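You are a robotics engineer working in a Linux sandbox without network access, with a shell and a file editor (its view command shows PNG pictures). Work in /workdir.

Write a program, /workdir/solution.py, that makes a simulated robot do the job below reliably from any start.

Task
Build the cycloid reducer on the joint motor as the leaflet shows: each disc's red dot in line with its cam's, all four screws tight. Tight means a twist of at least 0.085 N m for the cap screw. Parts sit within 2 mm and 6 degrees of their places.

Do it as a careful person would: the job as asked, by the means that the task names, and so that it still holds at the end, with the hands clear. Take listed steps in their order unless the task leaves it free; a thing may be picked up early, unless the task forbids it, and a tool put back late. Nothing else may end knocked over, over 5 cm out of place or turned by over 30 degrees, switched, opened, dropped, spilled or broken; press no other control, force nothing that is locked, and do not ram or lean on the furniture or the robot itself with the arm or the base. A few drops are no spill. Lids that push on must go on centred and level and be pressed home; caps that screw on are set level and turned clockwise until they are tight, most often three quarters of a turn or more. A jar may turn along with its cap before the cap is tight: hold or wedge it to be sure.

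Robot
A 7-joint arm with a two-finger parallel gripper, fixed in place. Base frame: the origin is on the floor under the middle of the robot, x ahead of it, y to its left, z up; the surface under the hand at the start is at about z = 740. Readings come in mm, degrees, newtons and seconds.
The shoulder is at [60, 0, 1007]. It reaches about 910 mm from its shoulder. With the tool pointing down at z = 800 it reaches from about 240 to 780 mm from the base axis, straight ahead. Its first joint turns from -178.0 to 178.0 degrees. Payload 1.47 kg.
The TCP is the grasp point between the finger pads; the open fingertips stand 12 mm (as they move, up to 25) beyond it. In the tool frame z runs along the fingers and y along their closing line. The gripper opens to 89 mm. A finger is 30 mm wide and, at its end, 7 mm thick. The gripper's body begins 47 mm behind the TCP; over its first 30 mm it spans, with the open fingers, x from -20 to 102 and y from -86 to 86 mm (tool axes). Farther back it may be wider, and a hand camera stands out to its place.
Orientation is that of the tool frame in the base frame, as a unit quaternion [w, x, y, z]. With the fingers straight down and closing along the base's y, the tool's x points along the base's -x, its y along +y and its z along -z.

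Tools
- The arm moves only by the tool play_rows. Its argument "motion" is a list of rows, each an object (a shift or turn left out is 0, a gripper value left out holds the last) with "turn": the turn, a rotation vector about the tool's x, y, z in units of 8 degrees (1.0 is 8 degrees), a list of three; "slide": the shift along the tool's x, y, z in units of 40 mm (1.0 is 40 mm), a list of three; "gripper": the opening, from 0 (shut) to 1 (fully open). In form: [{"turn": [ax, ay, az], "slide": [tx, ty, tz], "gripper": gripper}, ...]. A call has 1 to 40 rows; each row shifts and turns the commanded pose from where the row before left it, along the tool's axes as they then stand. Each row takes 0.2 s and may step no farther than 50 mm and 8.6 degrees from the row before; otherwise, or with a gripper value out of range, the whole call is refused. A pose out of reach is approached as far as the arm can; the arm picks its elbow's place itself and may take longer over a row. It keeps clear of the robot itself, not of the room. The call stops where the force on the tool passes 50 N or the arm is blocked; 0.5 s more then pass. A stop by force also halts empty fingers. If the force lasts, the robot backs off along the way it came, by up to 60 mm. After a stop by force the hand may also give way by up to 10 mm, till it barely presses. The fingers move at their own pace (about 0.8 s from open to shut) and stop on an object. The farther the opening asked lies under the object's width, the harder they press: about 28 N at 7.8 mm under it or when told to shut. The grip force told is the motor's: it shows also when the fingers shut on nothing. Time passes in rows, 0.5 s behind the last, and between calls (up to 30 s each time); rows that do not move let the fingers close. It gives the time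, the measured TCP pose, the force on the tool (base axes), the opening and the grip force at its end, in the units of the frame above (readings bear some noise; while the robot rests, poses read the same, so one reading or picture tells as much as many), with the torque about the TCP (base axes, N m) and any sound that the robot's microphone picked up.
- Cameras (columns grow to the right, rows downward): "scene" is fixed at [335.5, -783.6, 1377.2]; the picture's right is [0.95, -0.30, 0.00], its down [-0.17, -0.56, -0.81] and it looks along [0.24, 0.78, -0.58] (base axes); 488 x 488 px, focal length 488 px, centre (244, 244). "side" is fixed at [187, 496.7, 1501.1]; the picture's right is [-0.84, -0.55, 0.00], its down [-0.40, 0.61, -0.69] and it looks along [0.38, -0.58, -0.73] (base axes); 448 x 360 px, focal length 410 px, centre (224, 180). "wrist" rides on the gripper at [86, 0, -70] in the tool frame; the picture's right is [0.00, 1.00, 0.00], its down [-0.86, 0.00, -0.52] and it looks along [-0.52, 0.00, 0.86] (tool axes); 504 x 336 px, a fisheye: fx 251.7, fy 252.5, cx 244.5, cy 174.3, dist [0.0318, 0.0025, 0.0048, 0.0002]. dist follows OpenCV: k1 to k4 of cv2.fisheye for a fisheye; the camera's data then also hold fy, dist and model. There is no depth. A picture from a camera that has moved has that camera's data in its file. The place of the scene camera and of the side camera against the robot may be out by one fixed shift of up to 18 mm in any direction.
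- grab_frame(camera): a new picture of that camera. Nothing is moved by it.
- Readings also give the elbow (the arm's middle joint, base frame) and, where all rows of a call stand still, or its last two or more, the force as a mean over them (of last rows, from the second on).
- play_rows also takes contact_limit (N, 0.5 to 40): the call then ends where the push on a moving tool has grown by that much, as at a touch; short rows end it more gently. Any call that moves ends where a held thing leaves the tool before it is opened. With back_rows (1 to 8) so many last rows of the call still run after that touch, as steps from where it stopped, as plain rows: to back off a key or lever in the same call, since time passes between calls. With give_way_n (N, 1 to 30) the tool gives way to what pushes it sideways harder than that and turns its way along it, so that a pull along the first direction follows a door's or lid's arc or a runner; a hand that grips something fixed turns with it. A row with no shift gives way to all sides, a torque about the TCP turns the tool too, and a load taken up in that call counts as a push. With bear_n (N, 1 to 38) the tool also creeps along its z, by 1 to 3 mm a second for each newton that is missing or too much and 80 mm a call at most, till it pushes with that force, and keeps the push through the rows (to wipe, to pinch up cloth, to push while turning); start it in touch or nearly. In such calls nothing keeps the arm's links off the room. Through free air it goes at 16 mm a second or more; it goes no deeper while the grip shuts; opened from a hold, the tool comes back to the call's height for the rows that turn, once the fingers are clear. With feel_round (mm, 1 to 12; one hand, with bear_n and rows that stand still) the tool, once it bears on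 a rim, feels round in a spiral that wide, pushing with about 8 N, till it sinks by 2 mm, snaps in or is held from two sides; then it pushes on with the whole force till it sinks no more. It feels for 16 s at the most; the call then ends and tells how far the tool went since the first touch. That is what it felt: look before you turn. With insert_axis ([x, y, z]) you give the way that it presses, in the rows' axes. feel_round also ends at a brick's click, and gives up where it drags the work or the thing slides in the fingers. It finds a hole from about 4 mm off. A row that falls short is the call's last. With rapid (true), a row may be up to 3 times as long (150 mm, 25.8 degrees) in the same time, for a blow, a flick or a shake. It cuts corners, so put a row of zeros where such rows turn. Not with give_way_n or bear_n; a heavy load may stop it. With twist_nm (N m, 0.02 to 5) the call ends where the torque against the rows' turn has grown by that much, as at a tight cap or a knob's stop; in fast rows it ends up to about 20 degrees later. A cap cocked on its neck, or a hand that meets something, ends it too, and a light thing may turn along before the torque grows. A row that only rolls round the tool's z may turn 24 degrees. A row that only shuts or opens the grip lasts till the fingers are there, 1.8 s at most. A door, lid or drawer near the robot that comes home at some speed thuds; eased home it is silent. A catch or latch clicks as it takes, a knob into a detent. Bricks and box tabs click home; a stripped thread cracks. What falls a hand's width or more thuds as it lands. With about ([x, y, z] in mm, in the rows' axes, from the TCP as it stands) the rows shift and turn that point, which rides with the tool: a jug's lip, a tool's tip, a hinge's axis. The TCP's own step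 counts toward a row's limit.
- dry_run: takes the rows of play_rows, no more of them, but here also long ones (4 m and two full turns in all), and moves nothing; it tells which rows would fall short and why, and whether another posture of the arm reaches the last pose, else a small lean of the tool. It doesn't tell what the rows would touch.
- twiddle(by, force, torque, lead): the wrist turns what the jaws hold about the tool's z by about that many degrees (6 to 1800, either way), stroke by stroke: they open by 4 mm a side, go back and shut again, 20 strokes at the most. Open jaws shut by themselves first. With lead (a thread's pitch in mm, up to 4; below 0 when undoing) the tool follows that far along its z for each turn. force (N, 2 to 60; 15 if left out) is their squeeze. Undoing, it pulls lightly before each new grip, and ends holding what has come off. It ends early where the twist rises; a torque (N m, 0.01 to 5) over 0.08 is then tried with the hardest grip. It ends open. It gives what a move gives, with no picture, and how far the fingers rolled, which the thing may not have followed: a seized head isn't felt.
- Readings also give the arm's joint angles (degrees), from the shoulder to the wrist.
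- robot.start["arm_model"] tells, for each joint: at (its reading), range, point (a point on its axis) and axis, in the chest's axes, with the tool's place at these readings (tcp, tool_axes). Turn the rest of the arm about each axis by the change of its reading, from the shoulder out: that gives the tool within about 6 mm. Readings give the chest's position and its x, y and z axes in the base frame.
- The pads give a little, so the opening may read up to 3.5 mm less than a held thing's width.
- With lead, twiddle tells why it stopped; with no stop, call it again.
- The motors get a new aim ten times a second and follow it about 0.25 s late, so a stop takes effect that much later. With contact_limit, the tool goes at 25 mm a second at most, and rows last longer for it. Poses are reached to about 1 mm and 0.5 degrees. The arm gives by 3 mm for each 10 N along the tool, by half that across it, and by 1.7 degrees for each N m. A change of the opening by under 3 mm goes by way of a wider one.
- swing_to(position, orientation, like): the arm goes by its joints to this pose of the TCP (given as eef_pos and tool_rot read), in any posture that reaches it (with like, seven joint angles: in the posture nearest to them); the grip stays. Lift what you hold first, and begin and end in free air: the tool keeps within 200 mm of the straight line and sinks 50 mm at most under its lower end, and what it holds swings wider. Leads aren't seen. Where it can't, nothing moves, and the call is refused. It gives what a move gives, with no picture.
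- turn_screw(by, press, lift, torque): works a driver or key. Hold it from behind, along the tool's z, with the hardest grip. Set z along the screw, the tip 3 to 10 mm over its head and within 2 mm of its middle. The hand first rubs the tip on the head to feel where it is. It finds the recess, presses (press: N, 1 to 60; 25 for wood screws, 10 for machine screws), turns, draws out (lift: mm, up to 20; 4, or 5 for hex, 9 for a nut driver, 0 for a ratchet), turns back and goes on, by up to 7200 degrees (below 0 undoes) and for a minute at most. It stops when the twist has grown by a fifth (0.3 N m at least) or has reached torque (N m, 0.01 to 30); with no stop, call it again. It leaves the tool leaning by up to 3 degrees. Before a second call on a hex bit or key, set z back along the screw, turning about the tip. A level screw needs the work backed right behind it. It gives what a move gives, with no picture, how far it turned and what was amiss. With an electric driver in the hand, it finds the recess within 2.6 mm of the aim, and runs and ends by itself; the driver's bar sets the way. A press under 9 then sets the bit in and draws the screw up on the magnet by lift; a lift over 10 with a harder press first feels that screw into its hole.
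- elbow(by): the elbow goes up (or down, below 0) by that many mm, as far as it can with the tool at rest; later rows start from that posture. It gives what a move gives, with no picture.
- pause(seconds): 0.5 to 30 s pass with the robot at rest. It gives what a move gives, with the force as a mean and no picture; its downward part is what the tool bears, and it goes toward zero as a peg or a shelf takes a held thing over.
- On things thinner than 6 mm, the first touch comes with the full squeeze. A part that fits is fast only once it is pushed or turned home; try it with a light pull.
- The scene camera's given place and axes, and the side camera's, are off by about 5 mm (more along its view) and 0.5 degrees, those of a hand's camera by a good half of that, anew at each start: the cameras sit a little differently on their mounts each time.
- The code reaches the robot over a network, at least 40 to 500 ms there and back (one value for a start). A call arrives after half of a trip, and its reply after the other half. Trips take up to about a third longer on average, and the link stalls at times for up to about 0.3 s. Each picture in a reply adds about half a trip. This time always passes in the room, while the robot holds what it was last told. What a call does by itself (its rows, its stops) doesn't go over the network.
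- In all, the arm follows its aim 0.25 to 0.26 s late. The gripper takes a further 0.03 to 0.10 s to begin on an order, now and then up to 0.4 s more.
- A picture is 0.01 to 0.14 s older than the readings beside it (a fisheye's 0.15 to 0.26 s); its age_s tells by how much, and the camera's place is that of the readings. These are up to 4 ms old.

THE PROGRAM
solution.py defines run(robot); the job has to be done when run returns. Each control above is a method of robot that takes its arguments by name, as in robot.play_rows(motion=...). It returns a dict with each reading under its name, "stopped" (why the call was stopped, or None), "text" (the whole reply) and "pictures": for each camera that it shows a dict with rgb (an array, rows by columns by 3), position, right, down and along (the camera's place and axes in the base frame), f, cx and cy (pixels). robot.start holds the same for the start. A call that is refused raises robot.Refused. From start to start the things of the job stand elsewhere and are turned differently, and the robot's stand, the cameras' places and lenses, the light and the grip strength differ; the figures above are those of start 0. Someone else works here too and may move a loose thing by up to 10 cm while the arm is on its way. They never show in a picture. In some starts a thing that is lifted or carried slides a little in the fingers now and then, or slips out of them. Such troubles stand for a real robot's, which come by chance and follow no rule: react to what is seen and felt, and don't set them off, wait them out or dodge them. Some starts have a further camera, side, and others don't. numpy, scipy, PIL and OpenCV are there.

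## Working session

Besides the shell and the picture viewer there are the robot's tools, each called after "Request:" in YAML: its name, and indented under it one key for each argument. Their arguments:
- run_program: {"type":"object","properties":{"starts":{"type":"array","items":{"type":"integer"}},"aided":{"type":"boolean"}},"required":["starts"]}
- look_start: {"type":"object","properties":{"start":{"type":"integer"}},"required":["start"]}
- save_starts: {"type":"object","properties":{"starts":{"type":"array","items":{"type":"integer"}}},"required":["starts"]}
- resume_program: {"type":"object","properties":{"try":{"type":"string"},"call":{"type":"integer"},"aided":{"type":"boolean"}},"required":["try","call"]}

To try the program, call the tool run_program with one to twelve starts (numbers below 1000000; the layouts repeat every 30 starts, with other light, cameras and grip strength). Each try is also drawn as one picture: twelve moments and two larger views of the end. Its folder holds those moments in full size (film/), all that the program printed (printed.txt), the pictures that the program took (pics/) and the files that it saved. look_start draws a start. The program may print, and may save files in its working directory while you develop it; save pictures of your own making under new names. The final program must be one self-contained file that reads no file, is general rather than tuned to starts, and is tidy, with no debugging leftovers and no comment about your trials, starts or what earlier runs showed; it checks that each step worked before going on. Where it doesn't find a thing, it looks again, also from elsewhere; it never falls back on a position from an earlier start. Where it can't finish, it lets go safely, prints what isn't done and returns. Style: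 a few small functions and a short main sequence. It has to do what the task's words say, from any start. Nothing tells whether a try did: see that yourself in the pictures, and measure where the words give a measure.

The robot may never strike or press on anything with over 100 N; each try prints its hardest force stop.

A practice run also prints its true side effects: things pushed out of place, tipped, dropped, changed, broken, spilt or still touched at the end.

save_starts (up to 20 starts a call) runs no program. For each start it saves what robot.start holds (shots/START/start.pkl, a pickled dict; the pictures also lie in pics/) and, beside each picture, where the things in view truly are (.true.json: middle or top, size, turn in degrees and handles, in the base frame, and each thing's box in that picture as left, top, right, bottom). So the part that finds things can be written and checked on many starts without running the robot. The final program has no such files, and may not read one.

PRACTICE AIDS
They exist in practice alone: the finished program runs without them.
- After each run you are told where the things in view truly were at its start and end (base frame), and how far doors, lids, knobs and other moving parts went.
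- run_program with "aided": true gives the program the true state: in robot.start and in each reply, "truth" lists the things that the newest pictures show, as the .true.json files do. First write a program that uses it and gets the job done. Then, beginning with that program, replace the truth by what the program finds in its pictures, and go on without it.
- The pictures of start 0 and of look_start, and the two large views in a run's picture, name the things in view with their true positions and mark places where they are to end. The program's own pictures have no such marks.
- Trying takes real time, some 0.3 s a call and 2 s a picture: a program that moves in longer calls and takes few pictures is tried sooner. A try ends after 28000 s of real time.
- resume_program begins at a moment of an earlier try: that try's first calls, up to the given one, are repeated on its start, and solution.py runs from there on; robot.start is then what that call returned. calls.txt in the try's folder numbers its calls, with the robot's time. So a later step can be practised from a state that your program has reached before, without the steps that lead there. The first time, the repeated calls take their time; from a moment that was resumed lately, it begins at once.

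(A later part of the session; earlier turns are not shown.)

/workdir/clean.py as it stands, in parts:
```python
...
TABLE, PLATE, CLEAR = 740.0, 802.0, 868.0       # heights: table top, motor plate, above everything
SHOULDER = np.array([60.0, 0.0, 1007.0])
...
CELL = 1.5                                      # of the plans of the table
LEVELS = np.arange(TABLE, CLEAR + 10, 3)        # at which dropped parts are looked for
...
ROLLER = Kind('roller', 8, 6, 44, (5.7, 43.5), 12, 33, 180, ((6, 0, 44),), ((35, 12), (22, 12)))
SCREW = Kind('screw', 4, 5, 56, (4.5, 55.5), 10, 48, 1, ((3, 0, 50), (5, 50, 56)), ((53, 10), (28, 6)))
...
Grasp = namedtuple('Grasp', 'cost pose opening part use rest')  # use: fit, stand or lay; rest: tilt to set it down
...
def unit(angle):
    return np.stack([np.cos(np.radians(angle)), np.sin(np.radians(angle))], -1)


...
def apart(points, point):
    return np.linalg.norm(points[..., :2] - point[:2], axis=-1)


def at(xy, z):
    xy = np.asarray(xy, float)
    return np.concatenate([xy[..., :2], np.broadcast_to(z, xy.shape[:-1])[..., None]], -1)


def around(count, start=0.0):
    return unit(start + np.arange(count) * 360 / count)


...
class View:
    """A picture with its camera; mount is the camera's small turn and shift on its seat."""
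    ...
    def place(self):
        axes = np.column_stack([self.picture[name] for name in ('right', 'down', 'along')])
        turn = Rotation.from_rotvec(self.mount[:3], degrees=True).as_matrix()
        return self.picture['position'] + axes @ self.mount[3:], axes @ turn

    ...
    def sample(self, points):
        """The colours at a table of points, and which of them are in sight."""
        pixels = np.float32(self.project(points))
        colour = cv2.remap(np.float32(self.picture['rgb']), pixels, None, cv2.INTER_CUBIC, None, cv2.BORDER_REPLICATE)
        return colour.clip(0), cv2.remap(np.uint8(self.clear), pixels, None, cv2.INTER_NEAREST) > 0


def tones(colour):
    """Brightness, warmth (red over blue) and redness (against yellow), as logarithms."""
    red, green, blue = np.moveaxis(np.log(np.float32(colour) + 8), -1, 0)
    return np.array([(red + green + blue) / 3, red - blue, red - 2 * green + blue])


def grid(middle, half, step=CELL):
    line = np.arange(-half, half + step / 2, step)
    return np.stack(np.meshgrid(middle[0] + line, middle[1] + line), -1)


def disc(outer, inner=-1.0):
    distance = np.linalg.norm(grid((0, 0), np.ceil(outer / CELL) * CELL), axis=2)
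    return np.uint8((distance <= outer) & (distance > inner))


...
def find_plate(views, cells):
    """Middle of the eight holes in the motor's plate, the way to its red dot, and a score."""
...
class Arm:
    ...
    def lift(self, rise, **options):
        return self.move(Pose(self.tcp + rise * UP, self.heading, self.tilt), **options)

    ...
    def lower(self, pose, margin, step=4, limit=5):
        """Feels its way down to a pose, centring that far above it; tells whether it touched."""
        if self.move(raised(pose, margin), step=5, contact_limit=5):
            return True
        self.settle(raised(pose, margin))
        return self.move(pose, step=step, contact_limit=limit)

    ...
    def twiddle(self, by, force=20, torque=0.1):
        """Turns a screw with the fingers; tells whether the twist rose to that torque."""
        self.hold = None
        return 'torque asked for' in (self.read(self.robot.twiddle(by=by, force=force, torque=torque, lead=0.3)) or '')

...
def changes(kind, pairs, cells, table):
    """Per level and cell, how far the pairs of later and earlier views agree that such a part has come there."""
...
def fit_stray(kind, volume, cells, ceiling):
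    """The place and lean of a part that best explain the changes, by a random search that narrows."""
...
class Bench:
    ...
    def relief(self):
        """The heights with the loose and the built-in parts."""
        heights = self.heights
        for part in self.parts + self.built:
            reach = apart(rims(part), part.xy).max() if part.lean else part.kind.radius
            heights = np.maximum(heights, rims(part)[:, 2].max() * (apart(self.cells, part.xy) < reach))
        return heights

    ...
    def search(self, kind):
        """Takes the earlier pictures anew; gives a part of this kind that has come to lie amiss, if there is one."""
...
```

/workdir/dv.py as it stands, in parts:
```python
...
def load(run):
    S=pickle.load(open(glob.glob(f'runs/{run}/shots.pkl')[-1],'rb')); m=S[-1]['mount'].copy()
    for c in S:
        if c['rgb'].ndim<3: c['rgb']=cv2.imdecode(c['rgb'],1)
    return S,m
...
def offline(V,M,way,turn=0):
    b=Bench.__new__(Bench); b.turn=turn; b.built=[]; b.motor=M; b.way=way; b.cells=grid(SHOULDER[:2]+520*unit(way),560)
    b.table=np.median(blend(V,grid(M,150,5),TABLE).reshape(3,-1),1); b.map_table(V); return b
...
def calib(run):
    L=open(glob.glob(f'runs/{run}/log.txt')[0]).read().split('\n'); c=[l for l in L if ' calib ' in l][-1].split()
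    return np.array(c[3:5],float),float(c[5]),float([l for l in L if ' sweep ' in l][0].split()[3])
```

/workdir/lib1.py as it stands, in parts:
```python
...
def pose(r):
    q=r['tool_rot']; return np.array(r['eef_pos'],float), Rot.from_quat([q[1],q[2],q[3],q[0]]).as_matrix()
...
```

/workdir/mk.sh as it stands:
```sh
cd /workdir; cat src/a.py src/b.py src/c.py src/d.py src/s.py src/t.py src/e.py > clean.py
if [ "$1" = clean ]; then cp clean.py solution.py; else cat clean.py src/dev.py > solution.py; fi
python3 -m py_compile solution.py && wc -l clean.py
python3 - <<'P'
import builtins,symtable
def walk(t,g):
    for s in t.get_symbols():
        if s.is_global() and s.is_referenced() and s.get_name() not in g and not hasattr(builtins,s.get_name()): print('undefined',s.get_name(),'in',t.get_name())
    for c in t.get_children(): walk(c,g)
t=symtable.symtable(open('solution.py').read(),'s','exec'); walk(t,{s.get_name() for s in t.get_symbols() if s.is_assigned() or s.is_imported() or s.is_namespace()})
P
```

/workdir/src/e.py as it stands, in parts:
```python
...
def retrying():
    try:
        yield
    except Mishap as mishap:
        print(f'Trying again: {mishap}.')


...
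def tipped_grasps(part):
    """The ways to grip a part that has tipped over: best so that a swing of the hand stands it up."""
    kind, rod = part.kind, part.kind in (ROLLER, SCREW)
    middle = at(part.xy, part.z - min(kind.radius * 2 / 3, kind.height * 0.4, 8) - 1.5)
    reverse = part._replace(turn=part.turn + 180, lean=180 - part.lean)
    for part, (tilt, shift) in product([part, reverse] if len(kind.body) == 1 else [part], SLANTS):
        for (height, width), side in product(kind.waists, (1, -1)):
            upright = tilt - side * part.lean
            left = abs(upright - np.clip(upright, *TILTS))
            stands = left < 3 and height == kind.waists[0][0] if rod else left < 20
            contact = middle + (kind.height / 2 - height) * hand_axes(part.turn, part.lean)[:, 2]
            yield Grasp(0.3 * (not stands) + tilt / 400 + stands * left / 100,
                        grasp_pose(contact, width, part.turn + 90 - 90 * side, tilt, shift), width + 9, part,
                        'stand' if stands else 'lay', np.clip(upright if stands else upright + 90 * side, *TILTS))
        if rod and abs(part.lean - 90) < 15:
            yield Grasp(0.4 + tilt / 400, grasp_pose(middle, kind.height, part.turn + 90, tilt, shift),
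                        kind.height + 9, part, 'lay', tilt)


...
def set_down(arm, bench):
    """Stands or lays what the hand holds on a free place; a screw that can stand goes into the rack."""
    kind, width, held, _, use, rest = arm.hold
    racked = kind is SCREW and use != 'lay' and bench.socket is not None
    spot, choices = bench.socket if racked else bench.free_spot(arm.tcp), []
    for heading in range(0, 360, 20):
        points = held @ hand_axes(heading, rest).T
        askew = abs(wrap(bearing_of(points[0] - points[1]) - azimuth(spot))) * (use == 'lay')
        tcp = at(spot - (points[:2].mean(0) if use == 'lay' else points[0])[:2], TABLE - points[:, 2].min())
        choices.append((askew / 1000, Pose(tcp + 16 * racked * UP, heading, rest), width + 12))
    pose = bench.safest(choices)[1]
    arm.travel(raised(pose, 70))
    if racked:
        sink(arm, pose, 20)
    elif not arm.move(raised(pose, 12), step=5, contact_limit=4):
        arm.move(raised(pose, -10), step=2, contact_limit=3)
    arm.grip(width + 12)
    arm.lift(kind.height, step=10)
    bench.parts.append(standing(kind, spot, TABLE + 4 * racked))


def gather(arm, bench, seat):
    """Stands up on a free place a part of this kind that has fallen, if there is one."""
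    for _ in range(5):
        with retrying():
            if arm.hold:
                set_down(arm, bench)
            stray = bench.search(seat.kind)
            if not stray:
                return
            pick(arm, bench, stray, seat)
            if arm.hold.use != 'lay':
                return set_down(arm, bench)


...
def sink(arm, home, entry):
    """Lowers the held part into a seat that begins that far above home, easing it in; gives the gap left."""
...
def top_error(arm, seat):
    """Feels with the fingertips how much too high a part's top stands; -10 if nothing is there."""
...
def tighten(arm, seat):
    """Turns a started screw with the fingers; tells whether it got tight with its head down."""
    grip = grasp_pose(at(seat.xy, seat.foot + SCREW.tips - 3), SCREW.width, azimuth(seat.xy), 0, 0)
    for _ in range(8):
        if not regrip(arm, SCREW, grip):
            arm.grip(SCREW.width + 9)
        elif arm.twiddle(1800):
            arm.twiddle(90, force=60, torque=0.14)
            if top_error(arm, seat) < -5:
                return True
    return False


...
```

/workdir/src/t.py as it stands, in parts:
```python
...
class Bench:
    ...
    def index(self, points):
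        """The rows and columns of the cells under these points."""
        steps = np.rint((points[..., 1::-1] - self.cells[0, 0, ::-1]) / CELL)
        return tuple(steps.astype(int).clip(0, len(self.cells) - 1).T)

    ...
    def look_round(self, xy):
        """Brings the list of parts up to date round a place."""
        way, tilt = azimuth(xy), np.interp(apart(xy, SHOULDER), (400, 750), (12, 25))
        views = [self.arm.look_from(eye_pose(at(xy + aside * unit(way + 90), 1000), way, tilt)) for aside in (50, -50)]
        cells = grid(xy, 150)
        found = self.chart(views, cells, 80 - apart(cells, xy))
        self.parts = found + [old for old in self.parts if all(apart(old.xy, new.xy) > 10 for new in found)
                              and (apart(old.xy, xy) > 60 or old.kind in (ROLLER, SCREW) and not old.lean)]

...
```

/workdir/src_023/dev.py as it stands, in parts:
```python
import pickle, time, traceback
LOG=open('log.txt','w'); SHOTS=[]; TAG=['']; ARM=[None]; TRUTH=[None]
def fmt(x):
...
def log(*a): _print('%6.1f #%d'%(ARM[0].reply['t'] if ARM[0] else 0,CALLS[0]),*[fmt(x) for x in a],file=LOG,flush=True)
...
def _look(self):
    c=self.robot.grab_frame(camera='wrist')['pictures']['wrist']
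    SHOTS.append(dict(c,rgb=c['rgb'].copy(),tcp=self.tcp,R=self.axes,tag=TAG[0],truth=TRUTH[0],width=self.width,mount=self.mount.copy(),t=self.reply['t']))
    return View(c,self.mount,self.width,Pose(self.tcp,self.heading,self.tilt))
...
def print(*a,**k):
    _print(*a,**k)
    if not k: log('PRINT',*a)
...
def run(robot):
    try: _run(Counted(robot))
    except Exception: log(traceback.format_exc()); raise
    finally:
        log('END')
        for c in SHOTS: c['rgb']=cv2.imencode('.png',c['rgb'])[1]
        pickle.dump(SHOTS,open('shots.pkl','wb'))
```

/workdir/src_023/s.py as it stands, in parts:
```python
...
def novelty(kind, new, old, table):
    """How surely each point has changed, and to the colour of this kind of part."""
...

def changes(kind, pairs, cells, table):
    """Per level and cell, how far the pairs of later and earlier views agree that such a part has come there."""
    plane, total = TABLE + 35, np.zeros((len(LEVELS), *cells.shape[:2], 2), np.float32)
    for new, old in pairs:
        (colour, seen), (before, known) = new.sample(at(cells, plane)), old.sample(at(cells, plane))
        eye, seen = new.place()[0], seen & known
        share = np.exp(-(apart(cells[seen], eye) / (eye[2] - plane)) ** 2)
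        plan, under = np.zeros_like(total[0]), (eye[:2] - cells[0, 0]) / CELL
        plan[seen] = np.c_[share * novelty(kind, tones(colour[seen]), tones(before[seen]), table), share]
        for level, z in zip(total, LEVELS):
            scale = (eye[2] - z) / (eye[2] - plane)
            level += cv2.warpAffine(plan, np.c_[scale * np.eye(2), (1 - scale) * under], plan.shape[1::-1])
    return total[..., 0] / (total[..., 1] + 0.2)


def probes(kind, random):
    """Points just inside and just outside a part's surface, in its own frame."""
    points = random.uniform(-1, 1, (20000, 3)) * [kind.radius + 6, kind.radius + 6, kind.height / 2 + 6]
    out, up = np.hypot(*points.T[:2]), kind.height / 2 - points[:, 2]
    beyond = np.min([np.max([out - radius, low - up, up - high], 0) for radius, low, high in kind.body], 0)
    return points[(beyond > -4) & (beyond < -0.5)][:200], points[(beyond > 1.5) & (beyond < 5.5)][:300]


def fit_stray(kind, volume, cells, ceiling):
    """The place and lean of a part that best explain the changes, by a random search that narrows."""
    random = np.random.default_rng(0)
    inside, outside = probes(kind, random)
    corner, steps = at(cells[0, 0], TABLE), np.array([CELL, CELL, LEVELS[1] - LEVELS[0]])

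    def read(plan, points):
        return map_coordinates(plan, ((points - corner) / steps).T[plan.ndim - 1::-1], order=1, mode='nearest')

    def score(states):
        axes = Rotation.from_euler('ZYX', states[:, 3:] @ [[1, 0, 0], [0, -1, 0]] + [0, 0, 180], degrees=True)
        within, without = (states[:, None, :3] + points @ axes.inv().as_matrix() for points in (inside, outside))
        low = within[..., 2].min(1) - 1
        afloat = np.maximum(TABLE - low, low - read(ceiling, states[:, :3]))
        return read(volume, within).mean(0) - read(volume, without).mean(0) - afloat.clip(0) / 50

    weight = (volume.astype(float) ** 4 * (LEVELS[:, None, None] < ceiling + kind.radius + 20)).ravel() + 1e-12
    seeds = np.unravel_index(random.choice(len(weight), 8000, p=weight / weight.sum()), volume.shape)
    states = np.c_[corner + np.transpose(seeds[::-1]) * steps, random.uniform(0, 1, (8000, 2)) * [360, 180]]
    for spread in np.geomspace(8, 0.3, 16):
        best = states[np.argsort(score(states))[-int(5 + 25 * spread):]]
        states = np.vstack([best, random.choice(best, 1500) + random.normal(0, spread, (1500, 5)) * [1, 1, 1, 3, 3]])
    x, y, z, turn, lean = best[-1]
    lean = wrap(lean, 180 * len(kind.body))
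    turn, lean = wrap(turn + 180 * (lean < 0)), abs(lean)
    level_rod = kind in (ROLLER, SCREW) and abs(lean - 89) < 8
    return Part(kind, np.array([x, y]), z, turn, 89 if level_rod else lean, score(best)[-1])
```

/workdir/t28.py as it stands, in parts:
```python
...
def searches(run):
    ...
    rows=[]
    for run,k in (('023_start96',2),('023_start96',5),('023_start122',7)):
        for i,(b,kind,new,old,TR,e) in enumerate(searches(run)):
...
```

```bash
cd /workdir && awk '$1>700 && $1<1020' runs/024_start222/log.txt | cut -c1-200 | grep -v -e chart -e free -e touch | head -50; ls runs/024_start222/pics | tail -3;  ls runs/024_start222/pics | wc -l
```

```text
 710.3 #436   sink [-0.1 0.2 0.1] rel -82
 721.1 #442   top 0.0
 721.1 #442 FIT roller
 738.3 #457   round [614.8 84.8] shot 106 rol[0.0 0.0]4.1 scr[-36.0 4.5]1.1 scr[-36.0 13.5]1.0 scr[-25.5 31.5]1.0
 742.4 #460   find roller [614.8 85.4] 0.0 shot 108
 742.4 #460   pose [614.8 85.4 797.9] rel 1 t 0 21 fit 0
 755.0 #468   held (roller 11.5 [0.2 -0.0 57.6] -10.3 fit 0) w 11.5 [-8.0 31.0 19.0 106.0 -14.0 45.0 8.0]
 766.8 #473   sink [0.3 0.0 -0.2] rel 55
 782.1 #482   top 0.0
 782.1 #482 FIT roller
 799.6 #497   round [464.8 47.3] shot 114 rol[0.0 0.0]3.9 scr[66.0 15.0]1.1
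 803.6 #500   find roller [465.6 48.5] 0.0 shot 116
 803.6 #500   pose [465.6 48.5 797.9] rel 3 t 0 21 fit 0
 815.1 #507   held (roller 11.7 [0.3 -0.2 57.9] -10.0 fit 0) w 11.7 [-2.0 6.0 8.0 142.0 -2.0 32.0 -1.0]
 828.5 #514   sink [0.2 0.5 -0.0] rel 50
 842.1 #523   top -0.2
 842.1 #523 FIT roller
 859.6 #538   round [794.8 -89.2] shot 122 rol[4.5 0.0]4.1
 863.8 #541   find roller [799.2 -88.8] 0.0 shot 124
 863.8 #541   pose [804.2 -89.7 801.0] rel -3 t 15 21 stand 15
 874.8 #548   held (roller 12.1 [-20.1 0.1 57.2] 10.3 stand 15) w 12.1 [-4.0 57.0 -4.0 62.0 3.0 45.0 2.0]
 874.8 #548   pose [503.7 -200.2 800.5] rel 4 t 15 24.1
 889.2 #555   set down [499.3 -198.7]
 894.2 #560   round [499.3 -198.7] shot 125 rol[-1.5 0.0]3.8
 898.4 #563   find roller [498.7 -198.6] 0.0 shot 127
 898.4 #563   pose [498.7 -198.6 797.9] rel 4 t 0 21 fit 0
 912.5 #573   held (roller 11.8 [0.5 0.1 57.8] 19.8 fit 0) w 11.8 [-12.0 18.0 -12.0 126.0 6.0 37.0 -9.0]
 925.2 #579   sink [0.1 -0.3 -0.1] rel -40
 936.1 #585   top 0.1
 936.1 #585 FIT roller
 956.2 #600   round [497.8 255.8] shot 133 dis[42.0 -36.0]1.1 rol_[1.5 -1.5]1.5 scr[6.0 -54.0]1.0
 956.2 #600   find roller [499.3 254.3] 105.0 shot 134
 956.2 #600   pose [493.2 277.0 768.3] rel -108 t 48 21 stand -42
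 969.6 #607   held (roller 11.9 [14.2 -0.0 48.7] 360.0 stand -42) w 11.9 [-89.0 -65.0 123.0 93.0 10.0 68.0 113.0]
 969.6 #607   pose [508.0 312.7 785.7] rel -55 t -42 23.9
 985.6 #614   set down [487.3 320.3]
 991.6 #616   unwind [35.0 -16.0 -0.0 123.0 -0.0 73.0 0.0]
 995.8 #620   round [487.3 320.3] shot 135 rol[4.5 -3.0]4.3
 999.8 #623   find roller [491.4 318.5] 0.0 shot 137
 999.8 #623   pose [491.4 318.5 797.9] rel 4 t 0 21 fit 0
1011.0 #630   held (roller 12.2 [-0.2 -0.2 58.3] -40.0 fit 0) w 12.2 [36.0 26.0 1.0 113.0 -1.0 42.0 -3.0]
1012.5 #632     sound heard: thud
1012.5 #632     play_rows {} [569.7 -49.7 923.7] F [-0.3 -2.8 0.0] w 1.6  stopped in row 12: the held thing left the tool; the commanded pose is now the measured on
1017.2 #633 SLIP roller [570.7 -42.5 924.3] fit
1017.2 #634 SLIP truth ()
1017.2 #634 PRINT Trying again: the roller slipped out of the fingers.
906_wrist.png
909_wrist.json
909_wrist.png
444
```

```bash
cd /workdir && awk '$1>1950' runs/024_start204/log.txt | grep -e twiddle -e top -e TIGHT -e sink | cut -c1-200; echo; grep -h -e twiddle runs/024_*/log.txt | grep -v "'by': 90" | python3 -c "
import sys,re
tot=0;n=[]
for l in sys.stdin:
    m=re.search(r\"'by': (\d+).* w [\d.]+ ([\d.-]+) ?(.*)\",l)
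    if m[1]=='720': n.append(m[2]); continue
    tot+=float(m[2])
    if m[3]: print(int(tot),end=' '); tot=0
print(); print(set(n))
"; ls runs/024_start204/film
```

```text
1989.7 #1032   sink [0.1 0.3 -1.1] rel -0
1989.7 #1033     twiddle {'by': 720, 'force': 20, 'torque': 0.1, 'lead': 0.3} [337.0 397.6 870.3] F [0.7 1.0 -0.2] w 16.5 720.0 
2047.7 #1039   top -3.1
2058.6 #1047     twiddle {'by': 1800, 'force': 20, 'torque': 0.1, 'lead': 0.3} [390.3 449.9 870.3] F [0.2 0.9 0.2] w 15.4 815.0 
2134.1 #1057     twiddle {'by': 1800, 'force': 20, 'torque': 0.1, 'lead': 0.3} [390.2 450.8 871.8] F [-0.4 -0.7 0.0] w 16.2 599.0 the twist at the wrist rose to the torque asked for
2178.9 #1058     twiddle {'by': 90, 'force': 60, 'torque': 0.14, 'lead': 0.3} [390.2 450.8 871.9] F [0.0 -0.4 0.6] w 14.9 1.0 the twist at the wrist rose to the torque asked for
2201.5 #1063   top -7.2
2201.5 #1063 TIGHT True
2212.5 #1071     twiddle {'by': 1800, 'force': 20, 'torque': 0.1, 'lead': 0.3} [284.1 450.6 870.2] F [-0.7 1.6 0.5] w 15.7 968.0 
2304.9 #1081     twiddle {'by': 1800, 'force': 20, 'torque': 0.1, 'lead': 0.3} [284.3 450.2 871.8] F [-0.4 0.6 0.2] w 16.2 358.0 the twist at the wrist rose to the torque asked for
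2338.9 #1082     twiddle {'by': 90, 'force': 60, 'torque': 0.14, 'lead': 0.3} [284.0 450.2 872.0] F [0.0 0.8 -0.7] w 15.1 1.0 the twist at the wrist rose to the torque asked for
2363.1 #1090   top -7.2
2363.1 #1090 TIGHT True
2376.6 #1100     twiddle {'by': 1800, 'force': 20, 'torque': 0.1, 'lead': 0.3} [337.0 503.5 870.3] F [0.4 -0.5 0.6] w 15.5 565.0 
2448.7 #1108     twiddle {'by': 1800, 'force': 20, 'torque': 0.1, 'lead': 0.3} [337.3 503.7 871.7] F [-0.2 -0.3 -0.8] w 14.4 805.0 the twist at the wrist rose to the torque asked for
2504.3 #1109     twiddle {'by': 90, 'force': 60, 'torque': 0.14, 'lead': 0.3} [336.9 503.7 871.8] F [0.2 -0.1 -0.5] w 14.4 90.0 
2544.5 #1114   top -7.1
2544.5 #1114 TIGHT True
2556.9 #1123     twiddle {'by': 1800, 'force': 20, 'torque': 0.1, 'lead': 0.3} [337.5 396.6 870.2] F [0.2 0.6 0.6] w 15.6 503.0 the twist at the wrist rose to the torque asked for
2595.2 #1124     twiddle {'by': 90, 'force': 60, 'torque': 0.14, 'lead': 0.3} [336.7 397.8 870.4] F [0.0 0.5 0.0] w 15.6 90.0 
2632.4 #1132   top -5.0
2645.8 #1142     twiddle {'by': 1800, 'force': 20, 'torque': 0.1, 'lead': 0.3} [336.6 397.6 872.1] F [0.1 0.3 -0.9] w 16.0 795.0 the twist at the wrist rose to the torque asked for
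2702.7 #1143     twiddle {'by': 90, 'force': 60, 'torque': 0.14, 'lead': 0.3} [336.1 397.8 872.1] F [0.5 -0.4 -0.6] w 15.0 2.0 the twist at the wrist rose to the torque asked for
2726.9 #1148   top -7.2
2726.9 #1148 TIGHT True

1372 1420 1449 1464 1404 1421 1422 1455 1396 1401 1454 1397 1454 1384 1403 1460 1414 1326 1370 503 795 1410 1404 1385 1460 1372 1459 1621 1429 1470 1502 1454 1380 1449 1375 1404 1454 1449 1344 1364 1412 1459 1274 1441 1489 
{'720.0', '439.0'}
00_0s.png
01_46s.png
02_146s.png
03_233s.png
04_387s.png
05_595s.png
06_913s.png
07_1128s.png
08_1321s.png
09_1625s.png
10_2179s.png
11_2730s.png
```

View /workdir/runs/024_start204/film.png

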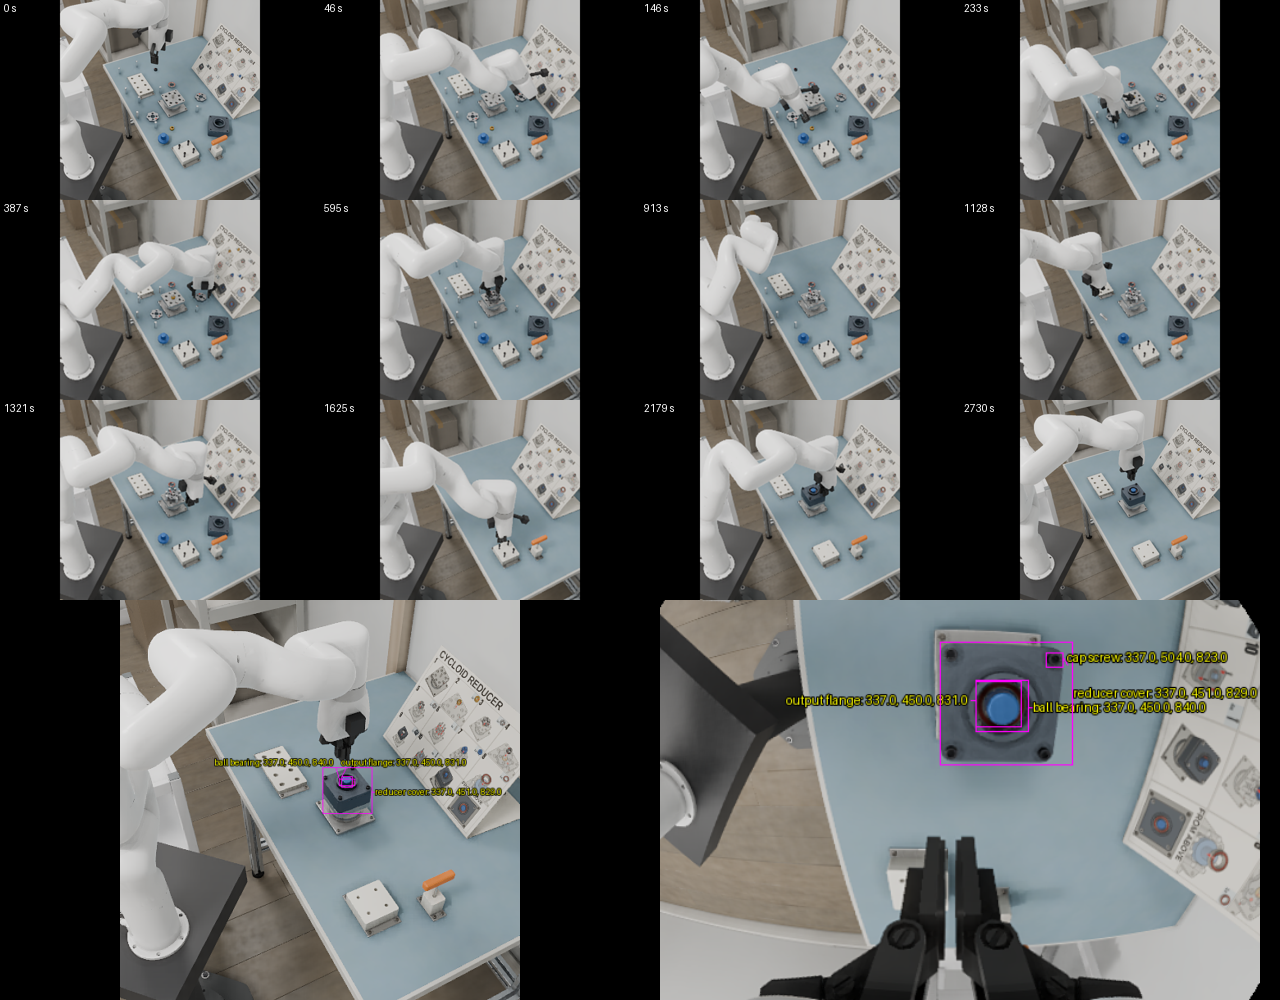

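```bash
cd /workdir && grep -h -e ' top -[67]' runs/02[34]_*/log.txt | awk '{print $4}' | sort -n | uniq -c | tr '\n' ';'; echo; grep -h twiddle runs/020_start91/log.txt runs/022_start93/log.txt | cut -c1-190 | tail -14; cat > t30.py <<'E'
from t28 import *
import resource
rss=lambda:resource.getrusage(0).ru_maxrss//1024
b,kind,new,old,TR,e=next(searches('023_start96')); print('before',rss()); t0=time.time()
ceiling = cv2.dilate(np.float32(np.where(b.key, TABLE, b.relief())), disc(15)) * b.usable
vol=changes(kind, zip(new, old), b.cells, b.table); print('changes',rss(),time.time()-t0)
s=fit_stray(kind,vol,b.cells,ceiling); print(s[1:],rss(),time.time()-t0)
E
python3 t30.py
```

```text
      2 -7.3;     18 -7.2;     17 -7.1;     18 -7.0;      5 -6.9;
1169.4 #777     twiddle {'by': 720, 'force': 20, 'torque': 0.12, 'lead': 0.3} [390.1 379.6 872.0] F [0.2 1.0 0.0] w 15.6 720.0 
1245.4 #801     twiddle {'by': 720, 'force': 20, 'torque': 0.12, 'lead': 0.3} [284.5 379.5 870.8] F [-0.3 0.2 -0.3] w 17.0 720.0 
1322.5 #828     twiddle {'by': 720, 'force': 20, 'torque': 0.12, 'lead': 0.3} [337.4 432.4 872.7] F [-0.4 0.3 0.0] w 15.4 720.0 
1395.0 #851     twiddle {'by': 720, 'force': 20, 'torque': 0.12, 'lead': 0.3} [337.7 326.0 872.1] F [0.0 0.7 0.3] w 16.9 720.0 
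1447.2 #860     twiddle {'by': 1800, 'force': 20, 'torque': 0.12, 'lead': 0.3} [390.2 379.0 872.4] F [0.6 -0.2 0.0] w 16.0 1130.0 
1507.0 #861     twiddle {'by': 1800, 'force': 20, 'torque': 0.12, 'lead': 0.3} [390.1 379.5 872.2] F [0.2 -0.4 0.3] w 14.8 286.0 the twist at the wrist rose to the torque asked for
1555.5 #872     twiddle {'by': 1800, 'force': 20, 'torque': 0.12, 'lead': 0.3} [284.1 379.7 870.4] F [0.4 -0.6 -0.3] w 16.4 1071.0 
1624.4 #873     twiddle {'by': 1800, 'force': 20, 'torque': 0.12, 'lead': 0.3} [284.9 380.0 871.6] F [0.2 0.3 1.4] w 16.0 336.0 the twist at the wrist rose to the torque asked for
1671.9 #883     twiddle {'by': 1800, 'force': 20, 'torque': 0.12, 'lead': 0.3} [337.5 433.2 870.2] F [-0.7 -0.2 0.4] w 15.5 1130.0 
1733.0 #884     twiddle {'by': 1800, 'force': 20, 'torque': 0.12, 'lead': 0.3} [337.2 432.8 871.1] F [0.2 0.0 -0.5] w 16.0 318.0 the twist at the wrist rose to the torque asked for
1796.1 #894     twiddle {'by': 1800, 'force': 20, 'torque': 0.12, 'lead': 0.3} [337.6 326.6 870.3] F [-0.4 0.2 1.4] w 15.5 1130.0 
1855.1 #895     twiddle {'by': 1800, 'force': 20, 'torque': 0.12, 'lead': 0.3} [337.3 326.3 870.2] F [0.0 0.1 -0.6] w 16.0 98.0 the twist at the wrist rose to the torque asked for
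before 503
changes 757 7.21371054649353
(array([340.01, 481.24]), np.float64(748.5010071535027), np.float64(140.66558376819103), 89, np.float64(0.5558149535774168)) 1052 10.093268394470215grep: runs/022_start93/log.txt: No such file or directory
```

```bash
cd /workdir && python3 - <<'E'
def sub(f,a,b):
    s=open(f).read(); assert s.count(a)==1,(f,a,s.count(a)); open(f,'w').write(s.replace(a,b))
s=open('src/s.py').read(); i=s.index("def changes("); j=s.index("def probes")
s=s[:i]+'''def changes(kind, pairs, cells, table):
    """Per level and cell, how far the pairs of later and earlier views agree that such a part has come there."""
    plane, plans = TABLE + 35, []
    for new, old in pairs:
        (colour, seen), (before, known) = new.sample(at(cells, plane)), old.sample(at(cells, plane))
        eye, seen, plan = new.place()[0], seen & known, np.zeros(cells.shape, np.float32)
        share = np.exp(-(apart(cells[seen], eye) / (eye[2] - plane)) ** 2)
        plan[seen] = np.c_[share * novelty(kind, tones(colour[seen]), tones(before[seen]), table), share]
        plans.append((plan, eye))
    volume = np.zeros((len(LEVELS), *cells.shape[:2]), np.float32)
    for level, z in zip(volume, LEVELS):
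        total = 0
        for plan, eye in plans:
            scale, under = (eye[2] - z) / (eye[2] - plane), (eye[:2] - cells[0, 0]) / CELL
            total += cv2.warpAffine(plan, np.c_[scale * np.eye(2), (1 - scale) * under], plan.shape[1::-1])
        level[:] = total[..., 0] / (total[..., 1] + 0.2)
    return volume


'''+s[j:]
open('src/s.py','w').write(s)
sub('src/s.py','''    weight = (volume.astype(float) ** 4 * (LEVELS[:, None, None] < ceiling + kind.radius + 20)).ravel() + 1e-12
    seeds = np.unravel_index(random.choice(len(weight), 8000, p=weight / weight.sum()), volume.shape)
    states = np.c_[corner + np.transpose(seeds[::-1]) * steps, random.uniform(0, 1, (8000, 2)) * [360, 180]]
    for spread in np.geomspace(8, 0.3, 16):
        best = states[np.argsort(score(states))[-int(5 + 25 * spread):]]
''','''    low_enough = LEVELS[:, None, None] < ceiling + kind.radius + 20
    likely = np.argwhere(low_enough & (volume >= volume.max(where=low_enough, initial=0) / 4))
    weight = volume[tuple(likely.T)].astype(float) ** 4 + 1e-12
    seeds = random.choice(likely, 8000, p=weight / weight.sum())
    states = np.c_[corner + seeds[:, ::-1] * steps, random.uniform(0, 1, (8000, 2)) * [360, 180]]
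    for spread in np.geomspace(8, 0.3, 16):
        scores = np.concatenate([score(batch) for batch in np.array_split(states, 8)])
        best = states[np.argsort(scores)[-int(5 + 25 * spread):]]
''')
sub('src/e.py','''            arm.twiddle(90, force=60, torque=0.14)
            if top_error(arm, seat) < -5:
''','''            arm.twiddle(180, force=60, torque=0.14)
            if arm.twiddle(90, force=60) and top_error(arm, seat) < -6.3:
''')
sub('src/e.py','''    for _ in range(8):
        if not regrip''','''    for _ in range(10):
        if not regrip''')
sub('src/e.py','''        sink(arm, pose, 20)
''','''        for offset in np.vstack([(0, 0), 1.8 * around(6), 3.5 * around(12)]):
            arm.lower(pose._replace(tcp=pose.tcp + at(offset, -5)), 26, step=2, limit=2.5)
            if arm.tcp[2] < pose.tcp[2] + 8:
                break
            arm.lift(5, step=5)
''')
sub('src/e.py',"Grasp(0.3 * (not stands) + tilt / 400 + stands * left / 100,","Grasp(0.3 * (not stands) + 0.2 * (width < 8) + tilt / 400 + stands * left / 100,")
sub('src/e.py',"Grasp(0.4 + tilt / 400,","Grasp(0.45 + tilt / 400,")
sub('src/e.py','''    for _ in range(5):
        with retrying():''','''    for _ in range(7):
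        with retrying():''')
sub('src/t.py','''        self.parts = found + [old for old in self.parts if all(apart(old.xy, new.xy) > 10 for new in found)
                              and (apart(old.xy, xy) > 60 or old.kind in (ROLLER, SCREW) and not old.lean)]''',
'''        kept = [old for old in self.parts if apart(old.xy, xy) > 60 or old.kind in (ROLLER, SCREW) and not old.lean]
        self.parts = found + [old for old in kept if all(apart(old.xy, new.xy) > (23 if new.lean else 10) for new in found)]''')
s=open('src/dev.py').read()
s=s.replace("SHOTS.append(dict(c,rgb=c['rgb'].copy(),tcp=self.tcp,R=self.axes,tag=TAG[0],truth=TRUTH[0],width=self.width,mount=self.mount.copy(),t=self.reply['t']))",
"SHOTS.append(0); pickle.dump(dict(c,rgb=cv2.imencode('.png',c['rgb'])[1],tcp=self.tcp,R=self.axes,tag=TAG[0],truth=TRUTH[0],width=self.width,mount=self.mount.copy(),t=self.reply['t']),PK); PK.flush()")
s=s.replace("SHOTS=[];","SHOTS=[]; PK=open('shots.pkl','wb');")
s=s[:s.index("        for c in SHOTS: c['rgb']")].replace("log('END')","import resource; log('END',resource.getrusage(0).ru_maxrss//1024,'MB')")
open('src/dev.py','w').write(s)
sub('dv.py',"    S=pickle.load(open(glob.glob(f'runs/{run}/shots.pkl')[-1],'rb')); m=S[-1]['mount'].copy()","""    f=open(glob.glob(f'runs/{run}/shots.pkl')[-1],'rb'); S=[]
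    with suppress(EOFError):
        while 1: x=pickle.load(f); S+=x if isinstance(x,list) else [x]
    m=S[-1]['mount'].copy()""")
E
sh mk.sh; python3 t30.py; cat > t31.py <<'E'
from dv import *
import resource
rss=lambda:resource.getrusage(0).ru_maxrss//1024
f=open('runs/024_start200/shots.pkl','rb'); S=pickle.load(f); m=S[-1]['mount']; S=S[:19]
for c in S: c['rgb']=cv2.imdecode(c['rgb'],1)
V=[View(c,m,c['width']) for c in S]; M,T,way=calib('024_start200'); print(rss()); t0=time.time()
find_plate(V,grid(SHOULDER[:2]+520*unit(way),560)); print(rss(),time.time()-t0)
b=offline(V,M,way,T); print(rss(),time.time()-t0)
E
python3 t31.py
```

```text
1094 clean.py
before 503
changes 503 7.511754989624023
(array([339.92, 481.23]), np.float64(748.5171814906863), np.float64(140.78626533822376), 89, np.float64(0.5557777714093981)) 503 9.45047378540039
141
210 2.677629232406616
375 20.613587141036987
```

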